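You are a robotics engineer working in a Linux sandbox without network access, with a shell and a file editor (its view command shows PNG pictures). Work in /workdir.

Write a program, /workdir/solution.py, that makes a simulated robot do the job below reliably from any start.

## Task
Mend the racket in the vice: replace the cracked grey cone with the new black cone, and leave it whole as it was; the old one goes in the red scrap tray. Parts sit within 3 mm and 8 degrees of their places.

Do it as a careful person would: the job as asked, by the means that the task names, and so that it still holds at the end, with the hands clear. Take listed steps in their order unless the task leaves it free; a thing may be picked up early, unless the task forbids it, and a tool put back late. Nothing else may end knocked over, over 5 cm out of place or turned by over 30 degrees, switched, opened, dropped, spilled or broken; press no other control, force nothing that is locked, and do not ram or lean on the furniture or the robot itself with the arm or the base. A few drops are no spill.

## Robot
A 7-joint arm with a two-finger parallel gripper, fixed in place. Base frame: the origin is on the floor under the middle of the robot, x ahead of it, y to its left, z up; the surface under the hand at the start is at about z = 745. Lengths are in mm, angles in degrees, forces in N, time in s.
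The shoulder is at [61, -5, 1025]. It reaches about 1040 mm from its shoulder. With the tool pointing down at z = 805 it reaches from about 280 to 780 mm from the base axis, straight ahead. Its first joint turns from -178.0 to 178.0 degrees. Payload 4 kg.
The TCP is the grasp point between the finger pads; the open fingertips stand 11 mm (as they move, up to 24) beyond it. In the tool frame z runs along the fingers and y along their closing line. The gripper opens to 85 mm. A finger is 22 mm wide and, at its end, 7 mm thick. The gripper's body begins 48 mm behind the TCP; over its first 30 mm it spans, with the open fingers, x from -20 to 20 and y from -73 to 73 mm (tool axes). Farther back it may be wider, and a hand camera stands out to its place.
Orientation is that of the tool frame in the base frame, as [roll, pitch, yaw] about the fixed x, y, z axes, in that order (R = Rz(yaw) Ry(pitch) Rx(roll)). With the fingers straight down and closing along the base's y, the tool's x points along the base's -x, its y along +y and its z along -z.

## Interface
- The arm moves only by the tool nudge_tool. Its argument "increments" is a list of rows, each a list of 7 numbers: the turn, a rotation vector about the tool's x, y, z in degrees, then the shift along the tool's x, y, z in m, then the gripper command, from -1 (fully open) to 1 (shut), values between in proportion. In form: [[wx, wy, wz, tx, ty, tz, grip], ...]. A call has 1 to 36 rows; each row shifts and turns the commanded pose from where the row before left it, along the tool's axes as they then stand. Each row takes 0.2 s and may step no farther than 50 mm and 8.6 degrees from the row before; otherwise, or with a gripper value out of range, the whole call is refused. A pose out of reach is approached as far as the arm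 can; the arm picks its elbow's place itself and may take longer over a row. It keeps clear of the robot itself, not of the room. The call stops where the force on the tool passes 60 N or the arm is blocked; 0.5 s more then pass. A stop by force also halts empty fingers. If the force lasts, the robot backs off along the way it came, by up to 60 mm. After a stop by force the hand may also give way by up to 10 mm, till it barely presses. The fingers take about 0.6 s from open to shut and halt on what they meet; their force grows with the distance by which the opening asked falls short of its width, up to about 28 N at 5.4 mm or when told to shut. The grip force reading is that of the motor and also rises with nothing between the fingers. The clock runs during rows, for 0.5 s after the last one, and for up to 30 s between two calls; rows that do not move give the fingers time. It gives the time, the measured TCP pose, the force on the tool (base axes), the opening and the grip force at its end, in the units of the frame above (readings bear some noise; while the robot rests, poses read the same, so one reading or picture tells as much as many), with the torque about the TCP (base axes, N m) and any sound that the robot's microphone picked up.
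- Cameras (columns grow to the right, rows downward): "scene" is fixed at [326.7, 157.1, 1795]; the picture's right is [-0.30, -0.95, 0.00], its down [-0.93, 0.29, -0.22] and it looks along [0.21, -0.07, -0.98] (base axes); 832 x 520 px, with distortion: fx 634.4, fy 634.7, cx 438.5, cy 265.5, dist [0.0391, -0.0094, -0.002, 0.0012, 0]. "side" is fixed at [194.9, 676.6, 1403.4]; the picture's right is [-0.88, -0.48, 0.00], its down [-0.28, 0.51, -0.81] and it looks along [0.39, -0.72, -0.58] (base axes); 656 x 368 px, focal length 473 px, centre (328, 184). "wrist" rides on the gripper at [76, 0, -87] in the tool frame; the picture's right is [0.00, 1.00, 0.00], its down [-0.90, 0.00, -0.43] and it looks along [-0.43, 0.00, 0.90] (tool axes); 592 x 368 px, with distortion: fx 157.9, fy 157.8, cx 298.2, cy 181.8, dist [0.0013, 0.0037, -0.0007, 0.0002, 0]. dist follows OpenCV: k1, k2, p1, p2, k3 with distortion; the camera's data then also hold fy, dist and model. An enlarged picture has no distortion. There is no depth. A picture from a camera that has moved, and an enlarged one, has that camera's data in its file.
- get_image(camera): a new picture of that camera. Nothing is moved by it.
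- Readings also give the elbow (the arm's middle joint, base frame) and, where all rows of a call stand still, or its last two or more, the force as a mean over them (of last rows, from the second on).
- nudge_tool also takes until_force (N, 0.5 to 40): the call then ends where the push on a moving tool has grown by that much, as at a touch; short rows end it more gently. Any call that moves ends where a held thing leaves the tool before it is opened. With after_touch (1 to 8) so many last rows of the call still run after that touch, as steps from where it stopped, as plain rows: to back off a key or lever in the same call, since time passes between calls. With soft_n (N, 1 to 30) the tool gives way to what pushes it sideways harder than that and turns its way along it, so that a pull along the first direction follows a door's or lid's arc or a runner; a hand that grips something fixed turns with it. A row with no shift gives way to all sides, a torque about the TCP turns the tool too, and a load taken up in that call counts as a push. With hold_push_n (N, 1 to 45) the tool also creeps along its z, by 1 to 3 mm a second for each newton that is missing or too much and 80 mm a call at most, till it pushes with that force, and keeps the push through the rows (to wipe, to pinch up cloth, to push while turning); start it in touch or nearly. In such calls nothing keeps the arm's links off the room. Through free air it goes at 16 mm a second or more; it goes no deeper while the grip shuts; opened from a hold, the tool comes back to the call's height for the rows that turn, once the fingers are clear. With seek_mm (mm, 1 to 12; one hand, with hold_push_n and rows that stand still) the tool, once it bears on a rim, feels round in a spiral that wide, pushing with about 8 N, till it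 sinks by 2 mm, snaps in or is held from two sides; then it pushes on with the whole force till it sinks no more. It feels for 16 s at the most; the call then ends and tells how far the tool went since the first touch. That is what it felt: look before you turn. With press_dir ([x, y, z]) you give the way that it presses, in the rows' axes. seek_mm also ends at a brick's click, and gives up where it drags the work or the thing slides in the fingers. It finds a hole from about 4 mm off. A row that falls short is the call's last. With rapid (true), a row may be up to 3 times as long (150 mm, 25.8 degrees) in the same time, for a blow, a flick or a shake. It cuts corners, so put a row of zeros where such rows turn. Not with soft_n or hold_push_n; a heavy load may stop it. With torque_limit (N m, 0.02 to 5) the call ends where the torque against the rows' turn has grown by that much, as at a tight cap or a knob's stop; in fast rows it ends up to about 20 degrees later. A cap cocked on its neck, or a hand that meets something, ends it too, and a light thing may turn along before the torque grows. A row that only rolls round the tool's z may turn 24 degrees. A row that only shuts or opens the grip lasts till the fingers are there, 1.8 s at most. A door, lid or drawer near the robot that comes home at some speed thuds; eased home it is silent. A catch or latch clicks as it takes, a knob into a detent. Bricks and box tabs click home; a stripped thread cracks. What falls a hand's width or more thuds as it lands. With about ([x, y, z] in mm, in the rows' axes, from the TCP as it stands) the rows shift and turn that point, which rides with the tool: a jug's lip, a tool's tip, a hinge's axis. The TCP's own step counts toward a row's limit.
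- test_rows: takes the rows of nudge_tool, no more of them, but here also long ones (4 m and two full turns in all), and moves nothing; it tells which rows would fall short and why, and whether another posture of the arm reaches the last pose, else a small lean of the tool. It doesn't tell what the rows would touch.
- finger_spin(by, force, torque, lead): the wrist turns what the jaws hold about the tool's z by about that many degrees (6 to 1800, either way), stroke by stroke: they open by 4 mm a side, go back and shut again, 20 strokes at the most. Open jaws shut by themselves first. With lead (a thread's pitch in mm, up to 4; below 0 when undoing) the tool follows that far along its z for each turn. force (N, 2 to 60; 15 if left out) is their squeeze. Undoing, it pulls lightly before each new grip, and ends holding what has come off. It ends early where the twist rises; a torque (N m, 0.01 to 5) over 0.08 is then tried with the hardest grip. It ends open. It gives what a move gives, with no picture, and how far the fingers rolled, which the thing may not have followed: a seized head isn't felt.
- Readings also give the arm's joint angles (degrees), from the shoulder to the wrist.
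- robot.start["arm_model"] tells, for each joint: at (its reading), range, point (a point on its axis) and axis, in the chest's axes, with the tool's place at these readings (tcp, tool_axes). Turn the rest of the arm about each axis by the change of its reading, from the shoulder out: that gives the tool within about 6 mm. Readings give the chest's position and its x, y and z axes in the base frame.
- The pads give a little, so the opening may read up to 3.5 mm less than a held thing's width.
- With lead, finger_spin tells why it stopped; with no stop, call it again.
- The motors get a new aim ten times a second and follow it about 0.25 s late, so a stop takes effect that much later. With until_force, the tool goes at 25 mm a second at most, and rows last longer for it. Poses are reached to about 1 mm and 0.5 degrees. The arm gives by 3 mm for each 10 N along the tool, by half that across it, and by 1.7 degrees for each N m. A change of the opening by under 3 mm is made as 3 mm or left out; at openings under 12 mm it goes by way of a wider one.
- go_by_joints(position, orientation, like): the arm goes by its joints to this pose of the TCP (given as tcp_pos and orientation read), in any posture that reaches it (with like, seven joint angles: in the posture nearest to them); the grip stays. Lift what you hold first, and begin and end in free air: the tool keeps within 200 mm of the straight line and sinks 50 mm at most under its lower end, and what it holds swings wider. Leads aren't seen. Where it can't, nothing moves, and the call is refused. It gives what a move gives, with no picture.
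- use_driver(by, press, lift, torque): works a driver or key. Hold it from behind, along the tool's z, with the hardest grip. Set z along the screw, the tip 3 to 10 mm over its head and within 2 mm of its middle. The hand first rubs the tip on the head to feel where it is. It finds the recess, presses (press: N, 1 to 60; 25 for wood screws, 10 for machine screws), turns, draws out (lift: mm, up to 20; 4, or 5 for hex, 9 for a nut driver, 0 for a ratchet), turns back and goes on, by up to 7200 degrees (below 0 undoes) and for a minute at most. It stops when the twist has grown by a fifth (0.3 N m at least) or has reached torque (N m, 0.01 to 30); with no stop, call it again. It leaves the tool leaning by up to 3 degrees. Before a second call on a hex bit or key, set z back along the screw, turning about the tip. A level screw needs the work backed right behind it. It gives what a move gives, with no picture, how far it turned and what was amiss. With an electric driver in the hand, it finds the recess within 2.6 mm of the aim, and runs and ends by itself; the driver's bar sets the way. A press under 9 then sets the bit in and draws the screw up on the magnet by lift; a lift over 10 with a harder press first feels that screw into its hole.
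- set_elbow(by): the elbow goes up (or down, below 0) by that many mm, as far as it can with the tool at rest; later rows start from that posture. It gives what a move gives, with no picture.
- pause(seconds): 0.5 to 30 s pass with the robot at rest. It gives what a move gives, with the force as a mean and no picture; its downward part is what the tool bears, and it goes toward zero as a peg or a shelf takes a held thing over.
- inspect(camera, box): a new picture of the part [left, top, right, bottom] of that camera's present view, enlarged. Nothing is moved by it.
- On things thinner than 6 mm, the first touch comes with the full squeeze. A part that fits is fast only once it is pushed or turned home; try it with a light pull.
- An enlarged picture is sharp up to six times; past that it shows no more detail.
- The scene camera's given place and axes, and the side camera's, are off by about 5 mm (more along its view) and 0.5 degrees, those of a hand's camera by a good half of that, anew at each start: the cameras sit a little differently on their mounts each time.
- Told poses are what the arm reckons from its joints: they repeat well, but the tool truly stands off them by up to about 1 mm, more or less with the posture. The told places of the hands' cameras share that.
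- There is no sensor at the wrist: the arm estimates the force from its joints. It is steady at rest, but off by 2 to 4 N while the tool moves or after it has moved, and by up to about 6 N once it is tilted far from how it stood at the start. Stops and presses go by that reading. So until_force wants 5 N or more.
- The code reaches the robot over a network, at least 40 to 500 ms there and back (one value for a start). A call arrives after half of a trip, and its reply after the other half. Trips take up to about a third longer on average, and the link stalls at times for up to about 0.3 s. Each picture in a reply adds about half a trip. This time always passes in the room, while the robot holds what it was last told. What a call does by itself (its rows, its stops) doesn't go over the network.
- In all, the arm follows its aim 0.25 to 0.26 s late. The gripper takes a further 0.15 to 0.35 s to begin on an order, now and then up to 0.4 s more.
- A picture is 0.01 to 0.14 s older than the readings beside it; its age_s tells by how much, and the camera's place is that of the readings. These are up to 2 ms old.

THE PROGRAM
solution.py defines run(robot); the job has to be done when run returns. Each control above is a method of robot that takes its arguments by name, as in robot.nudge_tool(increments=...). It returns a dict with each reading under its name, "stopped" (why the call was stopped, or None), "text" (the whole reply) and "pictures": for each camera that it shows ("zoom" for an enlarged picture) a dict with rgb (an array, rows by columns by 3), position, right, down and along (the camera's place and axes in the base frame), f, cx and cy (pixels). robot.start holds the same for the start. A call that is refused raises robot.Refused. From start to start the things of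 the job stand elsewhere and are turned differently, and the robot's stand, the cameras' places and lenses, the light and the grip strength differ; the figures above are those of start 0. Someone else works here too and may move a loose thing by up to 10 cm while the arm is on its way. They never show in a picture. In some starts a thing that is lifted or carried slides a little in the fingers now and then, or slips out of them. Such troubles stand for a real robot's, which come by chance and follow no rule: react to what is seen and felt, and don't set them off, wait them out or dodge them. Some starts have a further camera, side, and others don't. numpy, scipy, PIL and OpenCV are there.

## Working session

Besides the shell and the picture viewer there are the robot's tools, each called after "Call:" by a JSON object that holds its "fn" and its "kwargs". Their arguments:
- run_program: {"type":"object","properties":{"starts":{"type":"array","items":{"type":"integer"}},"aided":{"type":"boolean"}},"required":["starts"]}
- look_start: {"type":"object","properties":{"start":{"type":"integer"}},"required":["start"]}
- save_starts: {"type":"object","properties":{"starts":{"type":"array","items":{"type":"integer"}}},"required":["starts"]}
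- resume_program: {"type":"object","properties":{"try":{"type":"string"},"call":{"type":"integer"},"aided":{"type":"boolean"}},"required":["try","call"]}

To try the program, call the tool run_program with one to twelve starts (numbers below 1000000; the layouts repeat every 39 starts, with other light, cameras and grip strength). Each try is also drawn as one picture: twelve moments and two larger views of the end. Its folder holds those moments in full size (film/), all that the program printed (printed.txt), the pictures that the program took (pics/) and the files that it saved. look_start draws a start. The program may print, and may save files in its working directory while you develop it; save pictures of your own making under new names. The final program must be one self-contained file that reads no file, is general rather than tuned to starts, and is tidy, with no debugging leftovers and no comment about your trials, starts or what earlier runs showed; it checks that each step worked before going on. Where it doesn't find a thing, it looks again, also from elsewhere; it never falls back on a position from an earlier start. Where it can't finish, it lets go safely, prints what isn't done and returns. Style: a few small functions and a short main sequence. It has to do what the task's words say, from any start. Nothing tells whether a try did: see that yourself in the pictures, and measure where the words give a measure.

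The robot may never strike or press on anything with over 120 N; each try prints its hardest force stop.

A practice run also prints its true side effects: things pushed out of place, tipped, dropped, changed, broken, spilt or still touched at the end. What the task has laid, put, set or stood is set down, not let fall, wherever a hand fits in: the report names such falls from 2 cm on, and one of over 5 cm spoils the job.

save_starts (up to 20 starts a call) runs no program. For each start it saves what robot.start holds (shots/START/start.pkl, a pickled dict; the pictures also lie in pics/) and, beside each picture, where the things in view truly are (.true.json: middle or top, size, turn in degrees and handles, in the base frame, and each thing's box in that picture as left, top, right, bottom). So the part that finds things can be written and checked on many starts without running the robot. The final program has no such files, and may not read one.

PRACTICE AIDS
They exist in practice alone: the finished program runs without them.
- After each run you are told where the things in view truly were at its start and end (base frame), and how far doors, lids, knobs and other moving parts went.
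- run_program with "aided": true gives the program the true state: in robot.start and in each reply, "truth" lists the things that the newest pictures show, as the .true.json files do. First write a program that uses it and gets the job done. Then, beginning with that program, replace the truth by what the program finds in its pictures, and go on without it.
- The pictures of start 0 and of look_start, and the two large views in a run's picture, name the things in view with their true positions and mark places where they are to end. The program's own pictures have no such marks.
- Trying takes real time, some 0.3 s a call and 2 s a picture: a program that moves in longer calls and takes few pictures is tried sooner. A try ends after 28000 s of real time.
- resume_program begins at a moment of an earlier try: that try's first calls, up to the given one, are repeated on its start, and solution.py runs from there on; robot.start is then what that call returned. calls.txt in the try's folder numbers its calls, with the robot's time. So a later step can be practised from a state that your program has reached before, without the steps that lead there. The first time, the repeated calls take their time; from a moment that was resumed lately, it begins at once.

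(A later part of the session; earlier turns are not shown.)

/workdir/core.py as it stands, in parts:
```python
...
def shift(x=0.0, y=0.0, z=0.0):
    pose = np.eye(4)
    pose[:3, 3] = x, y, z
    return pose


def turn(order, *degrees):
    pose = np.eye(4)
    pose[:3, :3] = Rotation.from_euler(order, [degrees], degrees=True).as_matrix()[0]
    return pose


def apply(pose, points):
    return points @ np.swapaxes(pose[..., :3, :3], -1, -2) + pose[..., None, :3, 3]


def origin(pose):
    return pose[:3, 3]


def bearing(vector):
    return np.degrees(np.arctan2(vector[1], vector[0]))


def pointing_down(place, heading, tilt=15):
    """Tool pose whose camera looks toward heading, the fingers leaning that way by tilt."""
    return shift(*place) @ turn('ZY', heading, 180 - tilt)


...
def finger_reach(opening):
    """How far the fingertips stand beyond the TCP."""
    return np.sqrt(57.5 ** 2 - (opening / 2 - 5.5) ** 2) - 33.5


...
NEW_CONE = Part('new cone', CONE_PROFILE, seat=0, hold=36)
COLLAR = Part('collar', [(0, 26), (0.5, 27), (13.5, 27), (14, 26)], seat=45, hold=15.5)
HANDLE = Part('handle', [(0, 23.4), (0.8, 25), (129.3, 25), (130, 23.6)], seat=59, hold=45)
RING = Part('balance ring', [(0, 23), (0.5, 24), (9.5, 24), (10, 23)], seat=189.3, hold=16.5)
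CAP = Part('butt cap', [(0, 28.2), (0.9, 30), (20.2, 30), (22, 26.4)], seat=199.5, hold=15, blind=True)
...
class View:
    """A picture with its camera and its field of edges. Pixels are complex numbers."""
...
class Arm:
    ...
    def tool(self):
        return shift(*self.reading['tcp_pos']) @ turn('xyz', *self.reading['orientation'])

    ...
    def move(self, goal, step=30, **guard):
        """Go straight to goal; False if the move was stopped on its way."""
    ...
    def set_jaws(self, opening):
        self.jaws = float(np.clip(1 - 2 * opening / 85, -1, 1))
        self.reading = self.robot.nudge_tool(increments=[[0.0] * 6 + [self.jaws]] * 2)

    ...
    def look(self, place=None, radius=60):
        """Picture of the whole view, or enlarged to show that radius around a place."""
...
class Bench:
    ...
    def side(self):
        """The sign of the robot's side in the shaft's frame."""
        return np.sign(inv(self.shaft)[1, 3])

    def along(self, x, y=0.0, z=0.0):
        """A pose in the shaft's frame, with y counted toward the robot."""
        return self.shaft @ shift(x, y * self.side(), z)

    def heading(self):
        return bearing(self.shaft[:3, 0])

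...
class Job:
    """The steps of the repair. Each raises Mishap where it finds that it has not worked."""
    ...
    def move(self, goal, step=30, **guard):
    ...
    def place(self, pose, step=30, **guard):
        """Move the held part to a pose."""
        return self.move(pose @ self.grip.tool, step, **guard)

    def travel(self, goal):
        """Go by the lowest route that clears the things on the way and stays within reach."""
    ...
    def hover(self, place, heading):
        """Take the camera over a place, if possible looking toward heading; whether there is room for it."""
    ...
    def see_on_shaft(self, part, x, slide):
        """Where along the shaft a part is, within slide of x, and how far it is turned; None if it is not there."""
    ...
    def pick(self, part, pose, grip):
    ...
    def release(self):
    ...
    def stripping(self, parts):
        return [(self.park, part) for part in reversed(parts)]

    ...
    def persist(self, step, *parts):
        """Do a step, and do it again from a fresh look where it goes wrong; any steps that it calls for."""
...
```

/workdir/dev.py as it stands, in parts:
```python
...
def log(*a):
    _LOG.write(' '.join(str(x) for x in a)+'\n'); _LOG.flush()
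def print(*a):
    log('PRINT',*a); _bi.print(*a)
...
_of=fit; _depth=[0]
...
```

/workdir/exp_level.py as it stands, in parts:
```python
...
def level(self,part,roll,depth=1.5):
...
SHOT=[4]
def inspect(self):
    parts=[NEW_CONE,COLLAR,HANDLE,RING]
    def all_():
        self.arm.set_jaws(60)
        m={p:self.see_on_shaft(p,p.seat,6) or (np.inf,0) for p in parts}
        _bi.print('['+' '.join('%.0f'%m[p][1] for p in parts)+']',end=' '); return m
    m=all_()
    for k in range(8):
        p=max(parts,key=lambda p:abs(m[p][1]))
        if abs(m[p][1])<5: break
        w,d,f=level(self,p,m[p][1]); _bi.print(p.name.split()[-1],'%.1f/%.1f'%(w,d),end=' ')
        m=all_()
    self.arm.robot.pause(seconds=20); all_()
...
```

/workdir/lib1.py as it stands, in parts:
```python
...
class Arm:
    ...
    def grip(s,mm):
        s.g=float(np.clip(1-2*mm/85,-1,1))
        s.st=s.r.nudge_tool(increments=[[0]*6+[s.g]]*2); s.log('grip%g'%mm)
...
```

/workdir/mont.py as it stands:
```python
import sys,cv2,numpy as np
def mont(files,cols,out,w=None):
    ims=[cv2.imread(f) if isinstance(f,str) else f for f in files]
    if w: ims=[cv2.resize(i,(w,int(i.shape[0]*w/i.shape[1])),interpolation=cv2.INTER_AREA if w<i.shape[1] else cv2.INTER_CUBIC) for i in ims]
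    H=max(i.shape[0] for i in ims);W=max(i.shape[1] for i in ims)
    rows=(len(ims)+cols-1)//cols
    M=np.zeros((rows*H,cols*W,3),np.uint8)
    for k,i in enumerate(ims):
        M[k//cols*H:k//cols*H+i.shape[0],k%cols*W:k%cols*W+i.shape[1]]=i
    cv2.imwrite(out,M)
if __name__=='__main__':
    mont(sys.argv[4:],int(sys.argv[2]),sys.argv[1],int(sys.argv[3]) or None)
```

Call:
{"fn": "run_program", "kwargs": {"starts": [1000,1002,1005,1010]}}

```text
start 1000: the program ran to its end; ended at 516 s after 335 calls; force stops 0; side effects: none; picture: runs/041_start1000/film.png
truly, at the start (base frame, mm): new black cone middle [418.0, -38.0, 758.0], turned 61.0 degrees; blue collar middle [646.0, 12.0, 804.0], turned -90.0 degrees; orange racket handle middle [646.0, 85.0, 804.0], turned 90.0 degrees; balance ring middle [646.0, 155.0, 804.0], turned -90.0 degrees; white butt cap middle [646.0, 171.0, 805.0], turned -90.0 degrees; cracked grey cone middle [646.0, -17.0, 804.0], turned -90.0 degrees; red scrap tray top [664.0, 220.0, 749.0], turned 11.0 degrees
truly, at the end (base frame, mm): new black cone middle [646.0, -17.0, 804.0], turned 0.0 degrees; blue collar middle [646.0, 13.0, 804.0], turned 0.0 degrees; orange racket handle middle [646.0, 85.0, 804.0], turned -180.0 degrees; balance ring middle [646.0, 155.0, 804.0], turned 0.0 degrees; white butt cap middle [646.0, 171.0, 805.0], turned -4.0 degrees; cracked grey cone middle [656.0, 225.0, 761.0], turned -54.0 degrees; red scrap tray top [664.0, 220.0, 749.0], turned 11.0 degrees; red scrap tray middle [664.0, 220.0, 759.0], turned 11.0 degrees; handle leaflet middle [891.0, 120.0, 878.0], turned -88.0 degrees
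[-3 9 6 5] collar 1.6/1.6 [-1 6 6 8] ring 1.2/0.5 [-1 6 3 -1] collar 0.9/1.2 [-1 6 3 -1] collar 1.0/0.6 [-1 1 7 -5] handle 1.1/0.8 [-1 1 6 -4] handle 0.8/1.1 [-1 0 5 -8] ring -1.2/-0.8 [-1 -1 7 -5] handle 1.1/1.1 [-1 -2 -2 -5] [-1 -2 1 -5]

start 1002: the program ran to its end; ended at 415 s after 220 calls; force stops 0; side effects: none; picture: runs/041_start1002/film.png
truly, at the start (base frame, mm): new black cone middle [375.0, -22.0, 758.0], turned 59.0 degrees; blue collar middle [596.0, 162.0, 804.0], turned -90.0 degrees; orange racket handle middle [596.0, 234.0, 804.0], turned 90.0 degrees; balance ring middle [596.0, 304.0, 804.0], turned -90.0 degrees; white butt cap middle [596.0, 321.0, 805.0], turned -90.0 degrees; cracked grey cone middle [596.0, 133.0, 804.0], turned -90.0 degrees; red scrap tray top [689.0, 301.0, 749.0], turned -23.0 degrees
truly, at the end (base frame, mm): new black cone middle [596.0, 132.0, 805.0], turned -2.0 degrees; blue collar middle [596.0, 162.0, 804.0], turned -1.0 degrees; orange racket handle middle [596.0, 234.0, 805.0], turned 0.0 degrees; balance ring middle [596.0, 304.0, 804.0], turned -180.0 degrees; white butt cap middle [596.0, 321.0, 805.0], turned -1.0 degrees; cracked grey cone middle [689.0, 300.0, 763.0], turned 54.0 degrees; red scrap tray top [689.0, 301.0, 749.0], turned -23.0 degrees; red scrap tray middle [689.0, 301.0, 759.0], turned -23.0 degrees; handle leaflet middle [880.0, 210.0, 878.0], turned -90.0 degrees
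[-3 -2 -3 3] [-3 -2 -3 7]

start 1005: the program ran to its end; ended at 399 s after 214 calls; force stops 0; side effects: none; picture: runs/041_start1005/film.png
truly, at the start (base frame, mm): new black cone middle [526.0, 104.0, 758.0], turned 65.0 degrees; blue collar middle [646.0, 212.0, 804.0], turned -90.0 degrees; orange racket handle middle [646.0, 285.0, 804.0], turned 90.0 degrees; balance ring middle [646.0, 355.0, 804.0], turned -90.0 degrees; white butt cap middle [646.0, 371.0, 805.0], turned -90.0 degrees; cracked grey cone middle [646.0, 183.0, 804.0], turned -90.0 degrees; red scrap tray top [641.0, 384.0, 749.0], turned 127.0 degrees
truly, at the end (base frame, mm): new black cone middle [646.0, 183.0, 804.0], turned 0.0 degrees; blue collar middle [646.0, 212.0, 804.0], turned -180.0 degrees; orange racket handle middle [646.0, 284.0, 805.0], turned -180.0 degrees; balance ring middle [646.0, 354.0, 804.0], turned -180.0 degrees; white butt cap middle [646.0, 371.0, 805.0], turned 0.0 degrees; cracked grey cone middle [627.0, 402.0, 761.0], turned -54.0 degrees; red scrap tray top [641.0, 384.0, 749.0], turned 127.0 degrees; red scrap tray middle [641.0, 384.0, 759.0], turned 127.0 degrees; handle leaflet middle [902.0, 383.0, 878.0], turned -91.0 degrees
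[-3 1 -2 -1] [-2 4 -2 4]

start 1010: the program ran to its end; ended at 490 s after 318 calls; force stops 0; side effects: none; picture: runs/041_start1010/film.png
truly, at the start (base frame, mm): new black cone middle [407.0, 80.0, 758.0], turned 73.0 degrees; blue collar middle [596.0, 162.0, 804.0], turned -90.0 degrees; orange racket handle middle [596.0, 234.0, 804.0], turned 90.0 degrees; balance ring middle [596.0, 304.0, 804.0], turned -90.0 degrees; white butt cap middle [596.0, 321.0, 805.0], turned -90.0 degrees; cracked grey cone middle [596.0, 133.0, 804.0], turned -90.0 degrees; red scrap tray top [669.0, 349.0, 749.0], turned 80.0 degrees
truly, at the end (base frame, mm): new black cone middle [596.0, 132.0, 804.0], turned 0.0 degrees; blue collar middle [596.0, 162.0, 804.0], turned 0.0 degrees; orange racket handle middle [596.0, 234.0, 804.0], turned 0.0 degrees; balance ring middle [596.0, 305.0, 804.0], turned 0.0 degrees; white butt cap middle [596.0, 321.0, 805.0], turned -2.0 degrees; cracked grey cone middle [668.0, 348.0, 763.0], turned 5.0 degrees; red scrap tray top [669.0, 349.0, 749.0], turned 80.0 degrees; red scrap tray middle [669.0, 349.0, 759.0], turned 80.0 degrees; handle leaflet middle [858.0, 285.0, 878.0], turned -89.0 degrees
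[-8 -5 -5 -4] cone -1.4/-1.2 [-7 3 -6 -4] cone -1.0/-0.5 [-6 -0 -12 -7] handle -2.1/-1.9 [-6 2 -4 -4] cone -0.8/-0.9 [-4 -0 -5 -5] handle -0.7/-0.5 [-4 -1 -0 -6] ring -0.8/-0.5 [-4 1 -7 -2] handle -1.0/-0.3 [-4 -1 -5 -3] [-4 -0 -5 -8]
```

```bash
cd /workdir; python3 - <<'EOF'
s=open('exp_level.py').read()
a=s.index('def inspect(self):')
s=s[:a]+'''def rolls(self,p,n=5):
    return np.array([(self.see_on_shaft(p,p.seat,6) or (0,99))[1] for _ in range(n)])
def inspect(self):
    parts=[NEW_CONE,COLLAR,HANDLE,RING]
    def all_(tag=''):
        self.arm.set_jaws(60)
        m={p:rolls(self,p) for p in parts}
        _bi.print(tag,'['+' | '.join('%.0f..%.0f'%(m[p].min(),m[p].max()) for p in parts)+']'); return m
    m=all_('t0')
    for k in range(2): self.arm.robot.pause(seconds=30)
    m=all_('t60')
    for p in parts:
        r=m[p].mean(); w,d,f=level(self,p,r+2*np.sign(r)); self.arm.set_jaws(60); q=rolls(self,p)
        _bi.print(p.name.split()[-1],'%.1f/%.1f -> %.0f..%.0f;'%(w,d,q.min(),q.max()),end=' ')
    m=all_('\\nafter')
    for k in range(2): self.arm.robot.pause(seconds=30)
    m=all_('t60')
Job.inspect=inspect
Job.report=lambda self:None
'''
open('exp_level2.py','w').write(s)
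EOF
cat core.py dev.py exp_level2.py > solution.py; python3 mont.py v/m.png 2 600 runs/041_start1000/*_level.png
```

```text
(no output)
```

Call:
{"fn": "run_program", "kwargs": {"starts": [1000,1004,1007,1010]}}

```text
start 1000: the program ran to its end; ended at 561 s after 349 calls; force stops 0; side effects: none; picture: runs/042_start1000/film.png
truly, at the start (base frame, mm): new black cone middle [418.0, -38.0, 758.0], turned 61.0 degrees; blue collar middle [646.0, 12.0, 804.0], turned -90.0 degrees; orange racket handle middle [646.0, 85.0, 804.0], turned 90.0 degrees; balance ring middle [646.0, 155.0, 804.0], turned -90.0 degrees; white butt cap middle [646.0, 171.0, 805.0], turned -90.0 degrees; cracked grey cone middle [646.0, -17.0, 804.0], turned -90.0 degrees; red scrap tray top [664.0, 220.0, 749.0], turned 11.0 degrees
truly, at the end (base frame, mm): new black cone middle [646.0, -17.0, 804.0], turned 0.0 degrees; blue collar middle [646.0, 12.0, 804.0], turned -180.0 degrees; orange racket handle middle [646.0, 84.0, 804.0], turned 0.0 degrees; balance ring middle [646.0, 154.0, 804.0], turned -180.0 degrees; white butt cap middle [646.0, 171.0, 805.0], turned -2.0 degrees; cracked grey cone middle [655.0, 225.0, 763.0], turned -69.0 degrees; red scrap tray top [664.0, 220.0, 749.0], turned 11.0 degrees; red scrap tray middle [664.0, 220.0, 759.0], turned 11.0 degrees; handle leaflet middle [891.0, 120.0, 878.0], turned -88.0 degrees
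t0 [-0..-0 | 7..8 | 5..5 | 1..7]
t60 [-0..-0 | 7..8 | 5..5 | 9..9]
cone -0.1/0.0 -> -4..-3; collar 1.8/1.5 -> -2..6; handle 1.2/1.1 -> -5..1; ring 1.9/0.9 -> 2..9; 
after [-5..-4 | 0..2 | -6..-1 | 5..11]
t60 [-5..-5 | 3..3 | -12..-9 | 9..10]

start 1004: the program ran to its end; ended at 697 s after 351 calls; force stops 0; side effects: none; picture: runs/042_start1004/film.png
truly, at the start (base frame, mm): new black cone middle [383.0, -84.0, 758.0], turned 77.0 degrees; blue collar middle [596.0, 12.0, 804.0], turned -90.0 degrees; orange racket handle middle [596.0, 85.0, 804.0], turned 90.0 degrees; balance ring middle [596.0, 155.0, 804.0], turned -90.0 degrees; white butt cap middle [596.0, 171.0, 805.0], turned -90.0 degrees; cracked grey cone middle [596.0, -17.0, 804.0], turned -90.0 degrees; red scrap tray top [674.0, 30.0, 749.0], turned 62.0 degrees
truly, at the end (base frame, mm): new black cone middle [596.0, -17.0, 804.0], turned 0.0 degrees; blue collar middle [596.0, 12.0, 804.0], turned 0.0 degrees; orange racket handle middle [596.0, 84.0, 805.0], turned 0.0 degrees; balance ring middle [596.0, 154.0, 804.0], turned -180.0 degrees; white butt cap middle [596.0, 171.0, 805.0], turned 0.0 degrees; cracked grey cone middle [674.0, 29.0, 761.0], turned -18.0 degrees; red scrap tray top [674.0, 30.0, 749.0], turned 62.0 degrees; red scrap tray middle [674.0, 30.0, 759.0], turned 62.0 degrees; handle leaflet middle [871.0, 26.0, 878.0], turned -93.0 degrees
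t0 [-7..-5 | -7..-7 | -6..-5 | 1..6]
t60 [-7..-6 | -7..-7 | -6..-5 | 9..10]
cone -1.4/-1.1 -> -5..-5; collar -1.5/-1.6 -> -11..-5; handle -1.2/-0.6 -> -1..5; ring 2.0/1.3 -> 6..6; 
after [-6..-6 | -13..-13 | -6..-6 | 6..6]
t60 [-6..-4 | -12..-12 | -6..-6 | 6..6]

start 1007: the program ran to its end; ended at 593 s after 346 calls; force stops 0; side effects: none; picture: runs/042_start1007/film.png
truly, at the start (base frame, mm): new black cone middle [424.0, -27.0, 758.0], turned 95.0 degrees; blue collar middle [596.0, 62.0, 804.0], turned -90.0 degrees; orange racket handle middle [596.0, 135.0, 804.0], turned 90.0 degrees; balance ring middle [596.0, 205.0, 804.0], turned -90.0 degrees; white butt cap middle [596.0, 221.0, 805.0], turned -90.0 degrees; cracked grey cone middle [596.0, 33.0, 804.0], turned -90.0 degrees; red scrap tray top [628.0, 65.0, 749.0], turned 111.0 degrees
truly, at the end (base frame, mm): new black cone middle [596.0, 33.0, 804.0], turned -180.0 degrees; blue collar middle [596.0, 62.0, 804.0], turned 0.0 degrees; orange racket handle middle [596.0, 135.0, 804.0], turned -180.0 degrees; balance ring middle [596.0, 205.0, 804.0], turned -180.0 degrees; white butt cap middle [596.0, 221.0, 805.0], turned -1.0 degrees; cracked grey cone middle [634.0, 64.0, 761.0], turned 180.0 degrees; red scrap tray top [628.0, 65.0, 749.0], turned 111.0 degrees; red scrap tray middle [628.0, 65.0, 759.0], turned 111.0 degrees; handle leaflet middle [850.0, 18.0, 878.0], turned -92.0 degrees
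t0 [-2..-1 | -5..-5 | 9..9 | 5..9]
t60 [-2..-2 | -5..-5 | 9..9 | 12..12]
cone -0.4/0.0 -> -0..0; collar -1.2/-1.2 -> -10..-5; handle 2.0/1.3 -> 0..8; ring 2.5/1.3 -> -4..6; 
after [-0..0 | -12..-12 | 7..9 | -1..5]
t60 [0..0 | -12..-11 | 12..12 | 1..6]

start 1010: the program ran to its end; ended at 560 s after 353 calls; force stops 0; side effects: none; picture: runs/042_start1010/film.png
truly, at the start (base frame, mm): new black cone middle [407.0, 80.0, 758.0], turned 73.0 degrees; blue collar middle [596.0, 162.0, 804.0], turned -90.0 degrees; orange racket handle middle [596.0, 234.0, 804.0], turned 90.0 degrees; balance ring middle [596.0, 304.0, 804.0], turned -90.0 degrees; white butt cap middle [596.0, 321.0, 805.0], turned -90.0 degrees; cracked grey cone middle [596.0, 133.0, 804.0], turned -90.0 degrees; red scrap tray top [669.0, 349.0, 749.0], turned 80.0 degrees
truly, at the end (base frame, mm): new black cone middle [596.0, 133.0, 804.0], turned 0.0 degrees; blue collar middle [596.0, 162.0, 804.0], turned 0.0 degrees; orange racket handle middle [596.0, 234.0, 804.0], turned 0.0 degrees; balance ring middle [596.0, 305.0, 804.0], turned 180.0 degrees; white butt cap middle [596.0, 321.0, 805.0], turned 0.0 degrees; cracked grey cone middle [669.0, 348.0, 761.0], turned 0.0 degrees; red scrap tray top [669.0, 349.0, 749.0], turned 80.0 degrees; red scrap tray middle [669.0, 349.0, 759.0], turned 80.0 degrees; handle leaflet middle [858.0, 285.0, 878.0], turned -89.0 degrees
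t0 [-7..-7 | -5..-5 | -6..-6 | 7..8]
t60 [-7..-7 | -5..-5 | -6..-6 | 8..8]
cone -1.5/-0.9 -> -4..-4; collar -1.1/-1.0 -> -12..-11; handle -1.4/-0.6 -> -5..0; ring 1.6/0.1 -> -0..7; 
after [-4..-4 | -12..-12 | -6..-2 | 1..7]
t60 [-4..-4 | -12..-12 | -10..-10 | 9..9]
```

View /workdir/v/m.png

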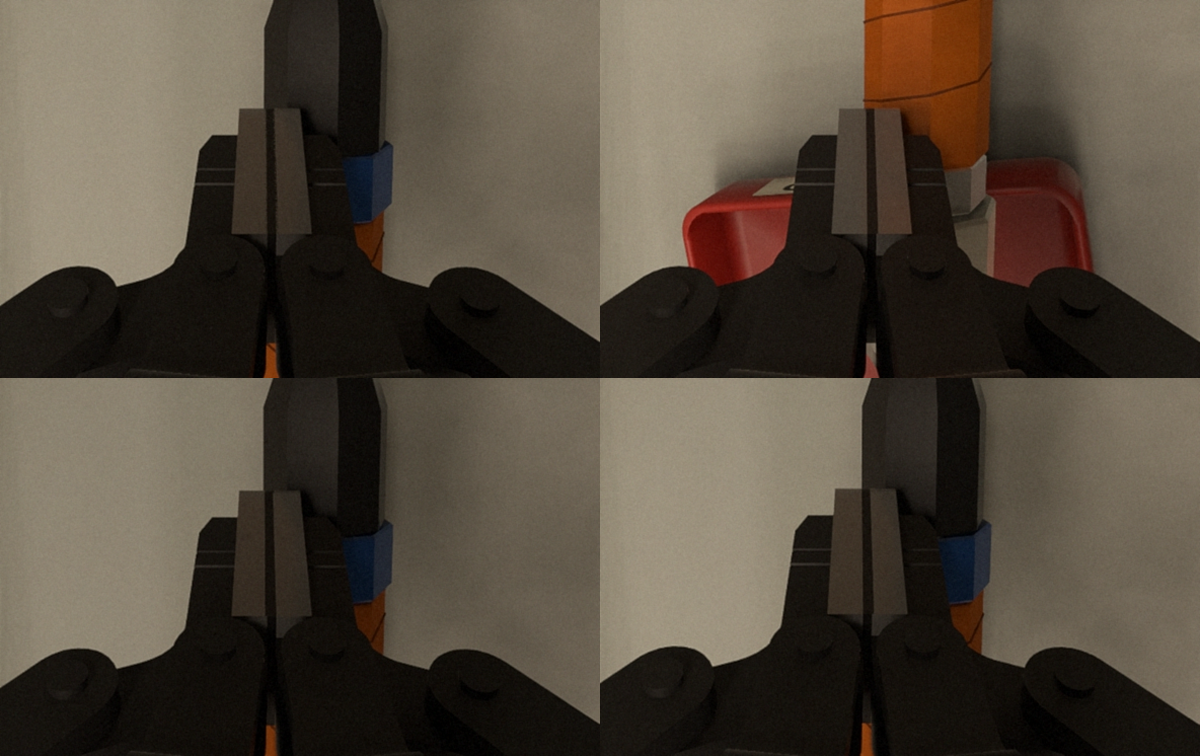

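```bash
cd /workdir; cat > exp_level3.py <<'EOF'

# ---- fingertip levelling experiment
Job.square=lambda self,part: None
TOUCH={NEW_CONE:28,COLLAR:7,HANDLE:65,RING:5}
def level(self,part,roll,over,depth=1.5):
    b=self.bench
    hand=b.shaft@turn('X',-24*b.side())@pointing_down((0,0,0),0,-28); hand[:3,3]=0
    corners=np.array([(x,y,finger_reach(0)) for x in(-10,10) for y in(-7,7)])
    corner=min(apply(hand,corners),key=lambda c:c[2])
    def at(angle,z,up=0): return shift(*origin(b.shaft@shift(part.seat+TOUCH[part],0,up)@turn('X',angle)@shift(z=part.width/2+z))-corner)@hand
    sweep=-np.sign(roll)*(over+1.4*abs(roll))
    self.arm.set_jaws(0)
    self.travel(at(0,12))
    self.move(at(0,3),3)
    self.move(at(0,-depth),1); p0=self.arm.tool
    self.move(at(sweep,-depth),0.5); p1=self.arm.tool
    if SHOT[0]>0:
        SHOT[0]-=1; self.arm.look(origin(b.shaft@shift(part.seat+TOUCH[part],0,10)),40)
    self.move(at(sweep,-depth,5),0.07)
    self.move(at(sweep,-depth,15),3)
    return (inv(b.shaft)[:3,:3]@origin(p1-p0))[1]
SHOT=[4]
def rolls(self,p,n=4):
    return np.array([(self.see_on_shaft(p,p.seat,6) or (0,99))[1] for _ in range(n)])
def inspect(self):
    parts=[NEW_CONE,COLLAR,HANDLE,RING]
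    def all_(tag=''):
        self.arm.set_jaws(60)
        m={p:rolls(self,p,3) for p in parts}
        _bi.print(tag,'['+' | '.join('%.0f..%.0f'%(m[p].min(),m[p].max()) for p in parts)+']'); return m
    all_('t0')
    for p in parts:
        q=rolls(self,p); _bi.print(p.name.split()[-1],'%.0f'%q.mean(),end=' ')
        for over in (10,5,15,10):
            d=level(self,p,(q.min()+q.max())/2,over); self.arm.set_jaws(60); q=rolls(self,p)
            _bi.print('o%d d%.1f: %.0f..%.0f;'%(over,d,q.min(),q.max()),end=' ')
        _bi.print()
    m=all_('after')
    self.arm.robot.pause(seconds=30)
    m=all_('t30')
Job.inspect=inspect
Job.report=lambda self:None
EOF
cat core.py dev.py exp_level3.py > solution.py; python3 -c "import solution"
```

```text
(no output)
```

Call:
{"fn": "run_program", "kwargs": {"starts": [1000,1005,1007]}}

```text
start 1000: the program ran to its end; ended at 906 s after 500 calls; force stops 0; side effects: none; picture: runs/043_start1000/film.png
truly, at the start (base frame, mm): new black cone middle [418.0, -38.0, 758.0], turned 61.0 degrees; blue collar middle [646.0, 12.0, 804.0], turned -90.0 degrees; orange racket handle middle [646.0, 85.0, 804.0], turned 90.0 degrees; balance ring middle [646.0, 155.0, 804.0], turned -90.0 degrees; white butt cap middle [646.0, 171.0, 805.0], turned -90.0 degrees; cracked grey cone middle [646.0, -17.0, 804.0], turned -90.0 degrees; red scrap tray top [664.0, 220.0, 749.0], turned 11.0 degrees
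truly, at the end (base frame, mm): new black cone middle [646.0, -17.0, 804.0], turned 0.0 degrees; blue collar middle [646.0, 13.0, 804.0], turned -180.0 degrees; orange racket handle middle [646.0, 85.0, 804.0], turned -180.0 degrees; balance ring middle [646.0, 155.0, 804.0], turned -180.0 degrees; white butt cap middle [646.0, 171.0, 805.0], turned 1.0 degrees; cracked grey cone middle [657.0, 217.0, 761.0], turned -72.0 degrees; red scrap tray top [664.0, 220.0, 749.0], turned 11.0 degrees; red scrap tray middle [664.0, 220.0, 759.0], turned 11.0 degrees; handle leaflet middle [891.0, 120.0, 878.0], turned -88.0 degrees
t0 [-2..-2 | -5..-5 | 1..1 | 0..3]
cone -2 o10 d-1.6: 8..8; o5 d2.7: -6..-4; o15 d-3.1: 11..11; o10 d5.8: -15..-15; 
collar 0 o10 d1.7: -12..-12; o5 d-3.5: 5..9; o15 d5.4: -12..-12; o10 d-6.1: 12..12; 
handle 13 o10 d5.6: -15..-14; o5 d-4.2: 5..5; o15 d4.1: -15..-15; o10 d-5.5: 4..4; 
ring 9 o10 d4.0: -7..-7; o5 d-2.0: 0..5; o15 d2.9: -14..-14; o10 d-5.0: 11..12; 
after [-16..-15 | 10..10 | 7..11 | 11..11]
t30 [-16..-16 | 10..10 | 8..8 | 11..11]

start 1005: the program ran to its end; ended at 978 s after 504 calls; force stops 0; side effects: none; picture: runs/043_start1005/film.png
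truly, at the start (base frame, mm): new black cone middle [526.0, 104.0, 758.0], turned 65.0 degrees; blue collar middle [646.0, 212.0, 804.0], turned -90.0 degrees; orange racket handle middle [646.0, 285.0, 804.0], turned 90.0 degrees; balance ring middle [646.0, 355.0, 804.0], turned -90.0 degrees; white butt cap middle [646.0, 371.0, 805.0], turned -90.0 degrees; cracked grey cone middle [646.0, 183.0, 804.0], turned -90.0 degrees; red scrap tray top [641.0, 384.0, 749.0], turned 127.0 degrees
truly, at the end (base frame, mm): new black cone middle [646.0, 183.0, 804.0], turned 0.0 degrees; blue collar middle [646.0, 212.0, 804.0], turned 0.0 degrees; orange racket handle middle [646.0, 284.0, 804.0], turned 0.0 degrees; balance ring middle [646.0, 355.0, 804.0], turned 0.0 degrees; white butt cap middle [646.0, 371.0, 805.0], turned -1.0 degrees; cracked grey cone middle [628.0, 401.0, 761.0], turned -54.0 degrees; red scrap tray top [641.0, 384.0, 749.0], turned 127.0 degrees; red scrap tray middle [641.0, 384.0, 759.0], turned 127.0 degrees; handle leaflet middle [902.0, 383.0, 878.0], turned -91.0 degrees
t0 [-7..-6 | -2..-2 | 1..1 | 8..11]
cone -7 o10 d-3.1: 7..7; o5 d2.4: -8..-8; o15 d-4.1: 10..10; o10 d5.4: -15..-15; 
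collar 13 o10 d5.8: -12..-12; o5 d-3.8: 1..6; o15 d4.8: 20..20; o10 d8.2: -13..-13; 
handle -15 o10 d-6.1: 9..9; o5 d4.2: -10..-9; o15 d-5.1: 11..11; o10 d5.3: -12..-12; 
ring 20 o10 d6.0: -15..-14; o5 d-4.4: -11..-6; o15 d-4.5: 12..13; o10 d5.2: -13..-13; 
after [-20..-20 | -23..22 | -17..-17 | -13..-13]
t30 [-20..-20 | -23..22 | -17..-17 | -13..-13]

start 1007: the program ran to its end; ended at 966 s after 496 calls; force stops 0; side effects: none; picture: runs/043_start1007/film.png
truly, at the start (base frame, mm): new black cone middle [424.0, -27.0, 758.0], turned 95.0 degrees; blue collar middle [596.0, 62.0, 804.0], turned -90.0 degrees; orange racket handle middle [596.0, 135.0, 804.0], turned 90.0 degrees; balance ring middle [596.0, 205.0, 804.0], turned -90.0 degrees; white butt cap middle [596.0, 221.0, 805.0], turned -90.0 degrees; cracked grey cone middle [596.0, 33.0, 804.0], turned -90.0 degrees; red scrap tray top [628.0, 65.0, 749.0], turned 111.0 degrees
truly, at the end (base frame, mm): new black cone middle [596.0, 33.0, 804.0], turned -180.0 degrees; blue collar middle [596.0, 63.0, 804.0], turned 0.0 degrees; orange racket handle middle [596.0, 135.0, 804.0], turned -180.0 degrees; balance ring middle [596.0, 205.0, 804.0], turned 0.0 degrees; white butt cap middle [596.0, 221.0, 805.0], turned 0.0 degrees; cracked grey cone middle [639.0, 50.0, 761.0], turned 180.0 degrees; red scrap tray top [628.0, 65.0, 749.0], turned 111.0 degrees; red scrap tray middle [628.0, 65.0, 759.0], turned 111.0 degrees; handle leaflet middle [850.0, 18.0, 878.0], turned -92.0 degrees
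t0 [3..3 | 13..13 | 11..11 | -1..5]
cone 3 o10 d2.6: -14..-14; o5 d-4.3: 6..6; o15 d3.7: -11..-11; o10 d-4.9: 10..10; 
collar 17 o10 d6.8: -15..-15; o5 d-5.5: -5..-5; o15 d-4.3: 12..12; o10 d6.6: -12..-11; 
handle 8 o10 d4.6: -14..-14; o5 d-4.0: 7..7; o15 d4.8: -16..-16; o10 d-5.8: 7..11; 
ring 22 o10 d7.0: -17..-17; o5 d-4.3: -5..-2; o15 d-3.1: 12..12; o10 d4.2: -10..-10; 
after [10..10 | -16..-15 | 11..11 | -11..-10]
t30 [10..10 | -16..-15 | 11..11 | -11..-10]
```

```bash
cd /workdir; cat > exp_level4.py <<'EOF'

# ---- fingertip levelling experiment
Job.square=lambda self,part: None
TOUCH={NEW_CONE:28,COLLAR:7,HANDLE:65,RING:5}
def level(self,part,roll,depth=1.2):
    b=self.bench
    hand=b.shaft@turn('X',-12*b.side())@pointing_down((0,0,0),0,-20); hand[:3,3]=0
    corners=np.array([(x,y,finger_reach(0)) for x in(-10,10) for y in(-7,7)])
    corner=min(apply(hand,corners),key=lambda c:c[2])
    def at(y,z): return shift(*origin(b.shaft@shift(part.seat+TOUCH[part],y,part.width/2+z))-corner)@hand
    way=np.radians(roll+1.5*np.sign(roll))*part.width/2
    self.arm.set_jaws(0)
    self.travel(at(-way,12))
    self.move(at(-way,3),3); pa=self.arm.tool
    self.move(at(-way,-depth),1); p0=self.arm.tool; e0=origin(p0-at(-way,0))
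    self.move(at(0,-depth),0.5); p1=self.arm.tool
    self.move(at(0,2),0.06); p2=self.arm.tool
    self.move(at(0,15),3)
    R=inv(b.shaft)[:3,:3]
    log('  level',part.name,roll,'press',R@origin(p0-pa),'drag',R@origin(p1-p0),'lift',R@origin(p2-p1),'touch z',e0[2])
    return (R@origin(p1-p0))[1],e0[2]
def rolls(self,p,n=3):
    q=np.array([(self.see_on_shaft(p,p.seat,6) or (0,99))[1] for _ in range(n)]); return q
def fmt(q): return '%.0f'%q.mean() if np.ptp(q)<1 else '%.0f..%.0f'%(q.min(),q.max())
def inspect(self):
    parts=[NEW_CONE,COLLAR,HANDLE,RING]
    def all_(tag=''):
        m={p:rolls(self,p,3) for p in parts}
        _bi.print(tag,'['+' | '.join(fmt(m[p]) for p in parts)+']'); return m
    all_('t0')
    for rnd in range(3):
        for p in parts:
            q=rolls(self,p); _bi.print(p.name.split()[-1],fmt(q),end=' ')
            for k in range(3):
                if abs(q).max()<(0 if rnd==k==0 else 5.5): break
                d,z=level(self,p,(q.min()+q.max())/2); self.arm.set_jaws(60); q=rolls(self,p)
                _bi.print('(%.1f z%.1f) %s'%(d,z,fmt(q)),end=' ')
        self.arm.robot.pause(seconds=20)
        m=all_('->')
        if max(abs(q).max() for q in m.values())<6.5: break
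Job.inspect=inspect
Job.report=lambda self:None
EOF
cat core.py dev.py exp_level4.py > solution.py; python3 -c "import solution"
```

```text
(no output)
```

Call:
{"fn": "run_program", "kwargs": {"starts": [1000,1005,1007,1010]}}

```text
start 1000: the program ran to its end; ended at 1071 s after 625 calls; force stops 0; side effects: none; picture: runs/044_start1000/film.png
truly, at the start (base frame, mm): new black cone middle [418.0, -38.0, 758.0], turned 61.0 degrees; blue collar middle [646.0, 12.0, 804.0], turned -90.0 degrees; orange racket handle middle [646.0, 85.0, 804.0], turned 90.0 degrees; balance ring middle [646.0, 155.0, 804.0], turned -90.0 degrees; white butt cap middle [646.0, 171.0, 805.0], turned -90.0 degrees; cracked grey cone middle [646.0, -17.0, 804.0], turned -90.0 degrees; red scrap tray top [664.0, 220.0, 749.0], turned 11.0 degrees
truly, at the end (base frame, mm): new black cone middle [646.0, -17.0, 804.0], turned 0.0 degrees; blue collar middle [646.0, 13.0, 804.0], turned 0.0 degrees; orange racket handle middle [646.0, 85.0, 804.0], turned 0.0 degrees; balance ring middle [646.0, 155.0, 804.0], turned 0.0 degrees; white butt cap middle [646.0, 171.0, 805.0], turned -178.0 degrees; cracked grey cone middle [656.0, 225.0, 761.0], turned -54.0 degrees; red scrap tray top [664.0, 220.0, 749.0], turned 11.0 degrees; red scrap tray middle [664.0, 220.0, 759.0], turned 11.0 degrees; handle leaflet middle [891.0, 120.0, 878.0], turned -88.0 degrees
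t0 [-4 | -5..1 | -5..-1 | 1..5]
cone -4 (-0.0 z0.1) -4 collar -5 (-1.5 z0.4) -6..0 (-0.8 z0.2) -5..1 handle -9 (-1.7 z0.7) -7..-5 (-1.0 z0.5) -10..-5 (-1.3 z0.7) -10..-5 ring 12 (2.4 z-0.7) -10..-7 (-1.1 z0.5) -7..-2 (-0.6 z0.6) -10..-4 -> [-8 | -12 | -13 | -11]
cone -8 (-3.1 z0.7) -4 collar -9 (-2.0 z0.7) -11..-6 (-2.7 z0.3) -5..-1 handle -7 (-1.7 z0.5) -9..-5 (-0.6 z0.7) -9..-8 (-1.5 z0.8) -12..-6 ring -7 (-1.3 z0.4) -11..-7 (-1.6 z0.7) -8..-4 (-0.7 z0.5) -9..-5 -> [-4 | -9 | -12 | -9]
cone -4 collar -10 (-1.9 z0.3) -8..-3 (-1.1 z0.4) -5..2 handle -10 (-1.8 z0.4) -4..-1 ring -9 (-1.1 z0.4) -9..-4 (-0.6 z0.7) -10..-5 (-0.4 z0.8) -11..-7 -> [-4 | -5..-2 | -4..-3 | -9]

start 1005: the program ran to its end; ended at 1097 s after 599 calls; force stops 0; side effects: none; picture: runs/044_start1005/film.png
truly, at the start (base frame, mm): new black cone middle [526.0, 104.0, 758.0], turned 65.0 degrees; blue collar middle [646.0, 212.0, 804.0], turned -90.0 degrees; orange racket handle middle [646.0, 285.0, 804.0], turned 90.0 degrees; balance ring middle [646.0, 355.0, 804.0], turned -90.0 degrees; white butt cap middle [646.0, 371.0, 805.0], turned -90.0 degrees; cracked grey cone middle [646.0, 183.0, 804.0], turned -90.0 degrees; red scrap tray top [641.0, 384.0, 749.0], turned 127.0 degrees
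truly, at the end (base frame, mm): new black cone middle [646.0, 183.0, 804.0], turned 0.0 degrees; blue collar middle [646.0, 213.0, 804.0], turned 0.0 degrees; orange racket handle middle [646.0, 285.0, 804.0], turned 0.0 degrees; balance ring middle [646.0, 355.0, 804.0], turned -180.0 degrees; white butt cap middle [646.0, 371.0, 805.0], turned 0.0 degrees; cracked grey cone middle [628.0, 400.0, 763.0], turned -103.0 degrees; red scrap tray top [641.0, 384.0, 749.0], turned 127.0 degrees; red scrap tray middle [641.0, 384.0, 759.0], turned 127.0 degrees; handle leaflet middle [902.0, 383.0, 878.0], turned -91.0 degrees
t0 [-1 | 11 | 5 | 1..7]
cone -1 (0.0 z1.1) -5 (-1.7 z1.8) -7 (-1.4 z1.5) -4 collar 14 (4.2 z0.3) -5 handle 12 (1.9 z0.3) -4..1 ring 6 (0.7 z1.3) 2 -> [-6 | -12 | -0 | 2]
cone -7 (-2.1 z1.9) -4 collar -7 (-1.8 z1.8) -7..-4 (-1.9 z1.7) -7..-3 (-1.6 z1.7) -8..-5 handle 10 (1.6 z0.7) 0..6 (0.2 z1.2) 3 ring 1 -> [-6 | -11 | 3 | 1]
cone -6 (-0.8 z1.4) -6..-4 (-1.2 z1.9) -6 (-3.2 z2.0) -7 collar -12 (-2.5 z1.8) -6..-4 (-1.7 z1.5) 6 (1.4 z0.9) -6 handle 10 (0.8 z0.7) 7 (0.2 z1.0) -2 ring 6 (1.0 z1.0) -9 (-1.7 z2.0) 0..2 -> [-11 | -12 | -5 | 1]

start 1007: the program ran to its end; ended at 1001 s after 551 calls; force stops 0; side effects: none; picture: runs/044_start1007/film.png
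truly, at the start (base frame, mm): new black cone middle [424.0, -27.0, 758.0], turned 95.0 degrees; blue collar middle [596.0, 62.0, 804.0], turned -90.0 degrees; orange racket handle middle [596.0, 135.0, 804.0], turned 90.0 degrees; balance ring middle [596.0, 205.0, 804.0], turned -90.0 degrees; white butt cap middle [596.0, 221.0, 805.0], turned -90.0 degrees; cracked grey cone middle [596.0, 33.0, 804.0], turned -90.0 degrees; red scrap tray top [628.0, 65.0, 749.0], turned 111.0 degrees
truly, at the end (base frame, mm): new black cone middle [596.0, 33.0, 804.0], turned 0.0 degrees; blue collar middle [596.0, 62.0, 804.0], turned 0.0 degrees; orange racket handle middle [596.0, 135.0, 804.0], turned -180.0 degrees; balance ring middle [596.0, 205.0, 804.0], turned -180.0 degrees; white butt cap middle [596.0, 221.0, 805.0], turned -179.0 degrees; cracked grey cone middle [635.0, 66.0, 761.0], turned 180.0 degrees; red scrap tray top [628.0, 65.0, 749.0], turned 111.0 degrees; red scrap tray middle [628.0, 65.0, 759.0], turned 111.0 degrees; handle leaflet middle [850.0, 18.0, 878.0], turned -92.0 degrees
t0 [-18 | -2 | 2 | 1..8]
cone -18 (-3.8 z0.5) -8 (-2.1 z0.5) -5 collar -2..0 (-0.2 z0.1) -9 (-2.7 z0.7) -7..-6 (-1.9 z0.5) -8..-5 handle 6 (1.0 z-0.5) 2..6 (1.1 z-0.2) -1..6 (0.3 z0.4) -0..5 ring 9 (2.5 z-0.4) -11..-8 (-2.5 z0.7) -10..-5 (-2.6 z0.4) 0..3 -> [-7 | -12 | -0..5 | 0]
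cone -7 (-0.9 z0.3) -5 collar -12 (-2.8 z0.6) -10..-5 (-2.1 z0.3) -6..-1 (-0.4 z0.1) -8..-1 handle 5 ring 1 -> [-5 | -10..-8 | 5 | 1]
cone -6..-5 (-0.7 z0.3) -5 collar -11 (-2.2 z0.6) -10..-7 (-2.1 z0.5) -10..-6 (-1.2 z0.6) -10..-6 handle 5 ring 1 -> [-3 | -11 | 5 | 1]

start 1010: the program ran to its end; ended at 690 s after 417 calls; force stops 0; side effects: none; picture: runs/044_start1010/film.png
truly, at the start (base frame, mm): new black cone middle [407.0, 80.0, 758.0], turned 73.0 degrees; blue collar middle [596.0, 162.0, 804.0], turned -90.0 degrees; orange racket handle middle [596.0, 234.0, 804.0], turned 90.0 degrees; balance ring middle [596.0, 304.0, 804.0], turned -90.0 degrees; white butt cap middle [596.0, 321.0, 805.0], turned -90.0 degrees; cracked grey cone middle [596.0, 133.0, 804.0], turned -90.0 degrees; red scrap tray top [669.0, 349.0, 749.0], turned 80.0 degrees
truly, at the end (base frame, mm): new black cone middle [596.0, 133.0, 804.0], turned 0.0 degrees; blue collar middle [596.0, 162.0, 804.0], turned 0.0 degrees; orange racket handle middle [596.0, 235.0, 804.0], turned 0.0 degrees; balance ring middle [596.0, 305.0, 804.0], turned -180.0 degrees; white butt cap middle [596.0, 321.0, 805.0], turned -2.0 degrees; cracked grey cone middle [669.0, 348.0, 761.0], turned 0.0 degrees; red scrap tray top [669.0, 349.0, 749.0], turned 80.0 degrees; red scrap tray middle [669.0, 349.0, 759.0], turned 80.0 degrees; handle leaflet middle [858.0, 285.0, 878.0], turned -89.0 degrees
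t0 [-3 | 1 | -7 | -4..-2]
cone -3 (-0.9 z0.2) -5..-4 collar -0 (0.3 z0.3) -7..-2 (-0.8 z0.6) -11..-6 (-2.0 z0.6) -2..2 handle -8 (-1.9 z0.6) -8..-1 (-0.8 z0.5) -5..1 ring -6..-4 (-1.8 z0.6) -5..-0 -> [-7 | -1..1 | -8..-5 | -2]
cone -7 (-1.5 z0.6) -4 collar 1 handle -12..-8 (-2.2 z0.7) -8..-1 (-0.7 z0.5) -7..-0 (-0.8 z0.4) -0 ring 3 -> [-4 | 1 | -0 | 3]
```

```bash
cd /workdir; cat > exp_bore.py <<'EOF'

# ---- bore experiment
import json
def series(job,part,x,n):
    b=job.bench; rear=part.outline; focus=origin(b.along(x+part.length/2))
    job.hover(focus,b.heading()); out=[]
    arm=job.arm
    for k in range(n):
        pixel,scale=arm.pixel(focus); half=np.array(arm.camera.rgb.shape[1::-1])/2/6
        m=np.array([pixel.real,pixel.imag])
        r=arm.robot.inspect(camera='wrist',box=np.r_[m-half,m+half].astype(int).tolist())
        p=r['pictures']['zoom']; v=View(p,arm.eye_error)
        if k==0: log('KEYS',list(r),[k for k in p],r['text'])
        pose,s=_of([v],rear,b.along(x),[4,2.5,1.5,23,0,0],blurs=(3,2,1)); pose=inv(b.shaft)@pose
        out.append((r.get('clock'),p.get('age_s'),bearing(pose[1:3,1]),*origin(pose),s))
    return out
def _run(robot):
    job=Job(robot); b=job.bench; data={}
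    for st in [(job.find_racket,),(job.find_tray,)]+job.stripping([HANDLE,RING,CAP]): job.persist(*st)
    part=COLLAR; X=120
    job.pick(part,b.where[part],part.grip); job.place(b.along(X),10)
    pr=[]
    for a in range(0,720,15):
        y,z=4*np.cos(np.radians(a)),4*np.sin(np.radians(a))
        job.arm.aim=job.arm.aim
        job.place(b.shaft@shift(X,y,z),2); job.arm.reading=robot.pause(seconds=0.5)
        pose=inv(b.shaft)@job.arm.tool@inv(part.grip.tool)
        pr.append((a,*origin(pose)[1:],bearing(pose[1:3,1]),*(b.shaft[:3,:3].T@job.arm.reading['wrist_force'])[1:]))
        if a>=360: job.place(b.shaft@shift(X),2)
    data['probe']=pr
    job.place(b.shaft@shift(X,0,-3),2); job.release()
    data['s1']=series(job,part,X,45)
    robot.pause(seconds=30)
    data['s2']=series(job,part,X,15)
    json.dump(data,open('data.json','w'),default=float)
EOF
cat core.py dev.py exp_bore.py > solution.py; python3 -c "import solution"
```

```text
(no output)
```

Call:
{"fn": "run_program", "kwargs": {"starts": [1000,1007]}}

```text
start 1000: the program ran to its end; ended at 274 s after 247 calls; force stops 0; side effects: none; picture: runs/045_start1000/film.png
truly, at the start (base frame, mm): new black cone middle [418.0, -38.0, 758.0], turned 61.0 degrees; blue collar middle [646.0, 12.0, 804.0], turned -90.0 degrees; orange racket handle middle [646.0, 85.0, 804.0], turned 90.0 degrees; balance ring middle [646.0, 155.0, 804.0], turned -90.0 degrees; white butt cap middle [646.0, 171.0, 805.0], turned -90.0 degrees; cracked grey cone middle [646.0, -17.0, 804.0], turned -90.0 degrees; red scrap tray top [664.0, 220.0, 749.0], turned 11.0 degrees
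truly, at the end (base frame, mm): new black cone middle [418.0, -38.0, 758.0], turned 61.0 degrees; blue collar middle [646.0, 89.0, 804.0], turned -180.0 degrees; orange racket handle middle [511.0, 293.0, 758.0], turned 90.0 degrees; balance ring middle [511.0, 119.0, 757.0], turned -147.0 degrees; white butt cap middle [511.0, 190.0, 760.0], turned -90.0 degrees; cracked grey cone middle [646.0, -17.0, 804.0], turned -179.0 degrees; red scrap tray top [664.0, 220.0, 749.0], turned 11.0 degrees; red scrap tray middle [664.0, 220.0, 759.0], turned 11.0 degrees; handle leaflet middle [891.0, 120.0, 878.0], turned -88.0 degrees

start 1007: the program ran to its end; ended at 310 s after 245 calls; force stops 0; side effects: none; picture: runs/045_start1007/film.png
truly, at the start (base frame, mm): new black cone middle [424.0, -27.0, 758.0], turned 95.0 degrees; blue collar middle [596.0, 62.0, 804.0], turned -90.0 degrees; orange racket handle middle [596.0, 135.0, 804.0], turned 90.0 degrees; balance ring middle [596.0, 205.0, 804.0], turned -90.0 degrees; white butt cap middle [596.0, 221.0, 805.0], turned -90.0 degrees; cracked grey cone middle [596.0, 33.0, 804.0], turned -90.0 degrees; red scrap tray top [628.0, 65.0, 749.0], turned 111.0 degrees
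truly, at the end (base frame, mm): new black cone middle [424.0, -27.0, 758.0], turned 95.0 degrees; blue collar middle [596.0, 137.0, 804.0], turned 0.0 degrees; orange racket handle middle [460.0, 134.0, 757.0], turned 170.0 degrees; balance ring middle [461.0, 239.0, 757.0], turned 179.0 degrees; white butt cap middle [496.0, 309.0, 760.0], turned -90.0 degrees; cracked grey cone middle [596.0, 33.0, 804.0], turned -179.0 degrees; red scrap tray top [628.0, 65.0, 749.0], turned 111.0 degrees; red scrap tray middle [628.0, 65.0, 759.0], turned 111.0 degrees; handle leaflet middle [850.0, 18.0, 878.0], turned -92.0 degrees
```

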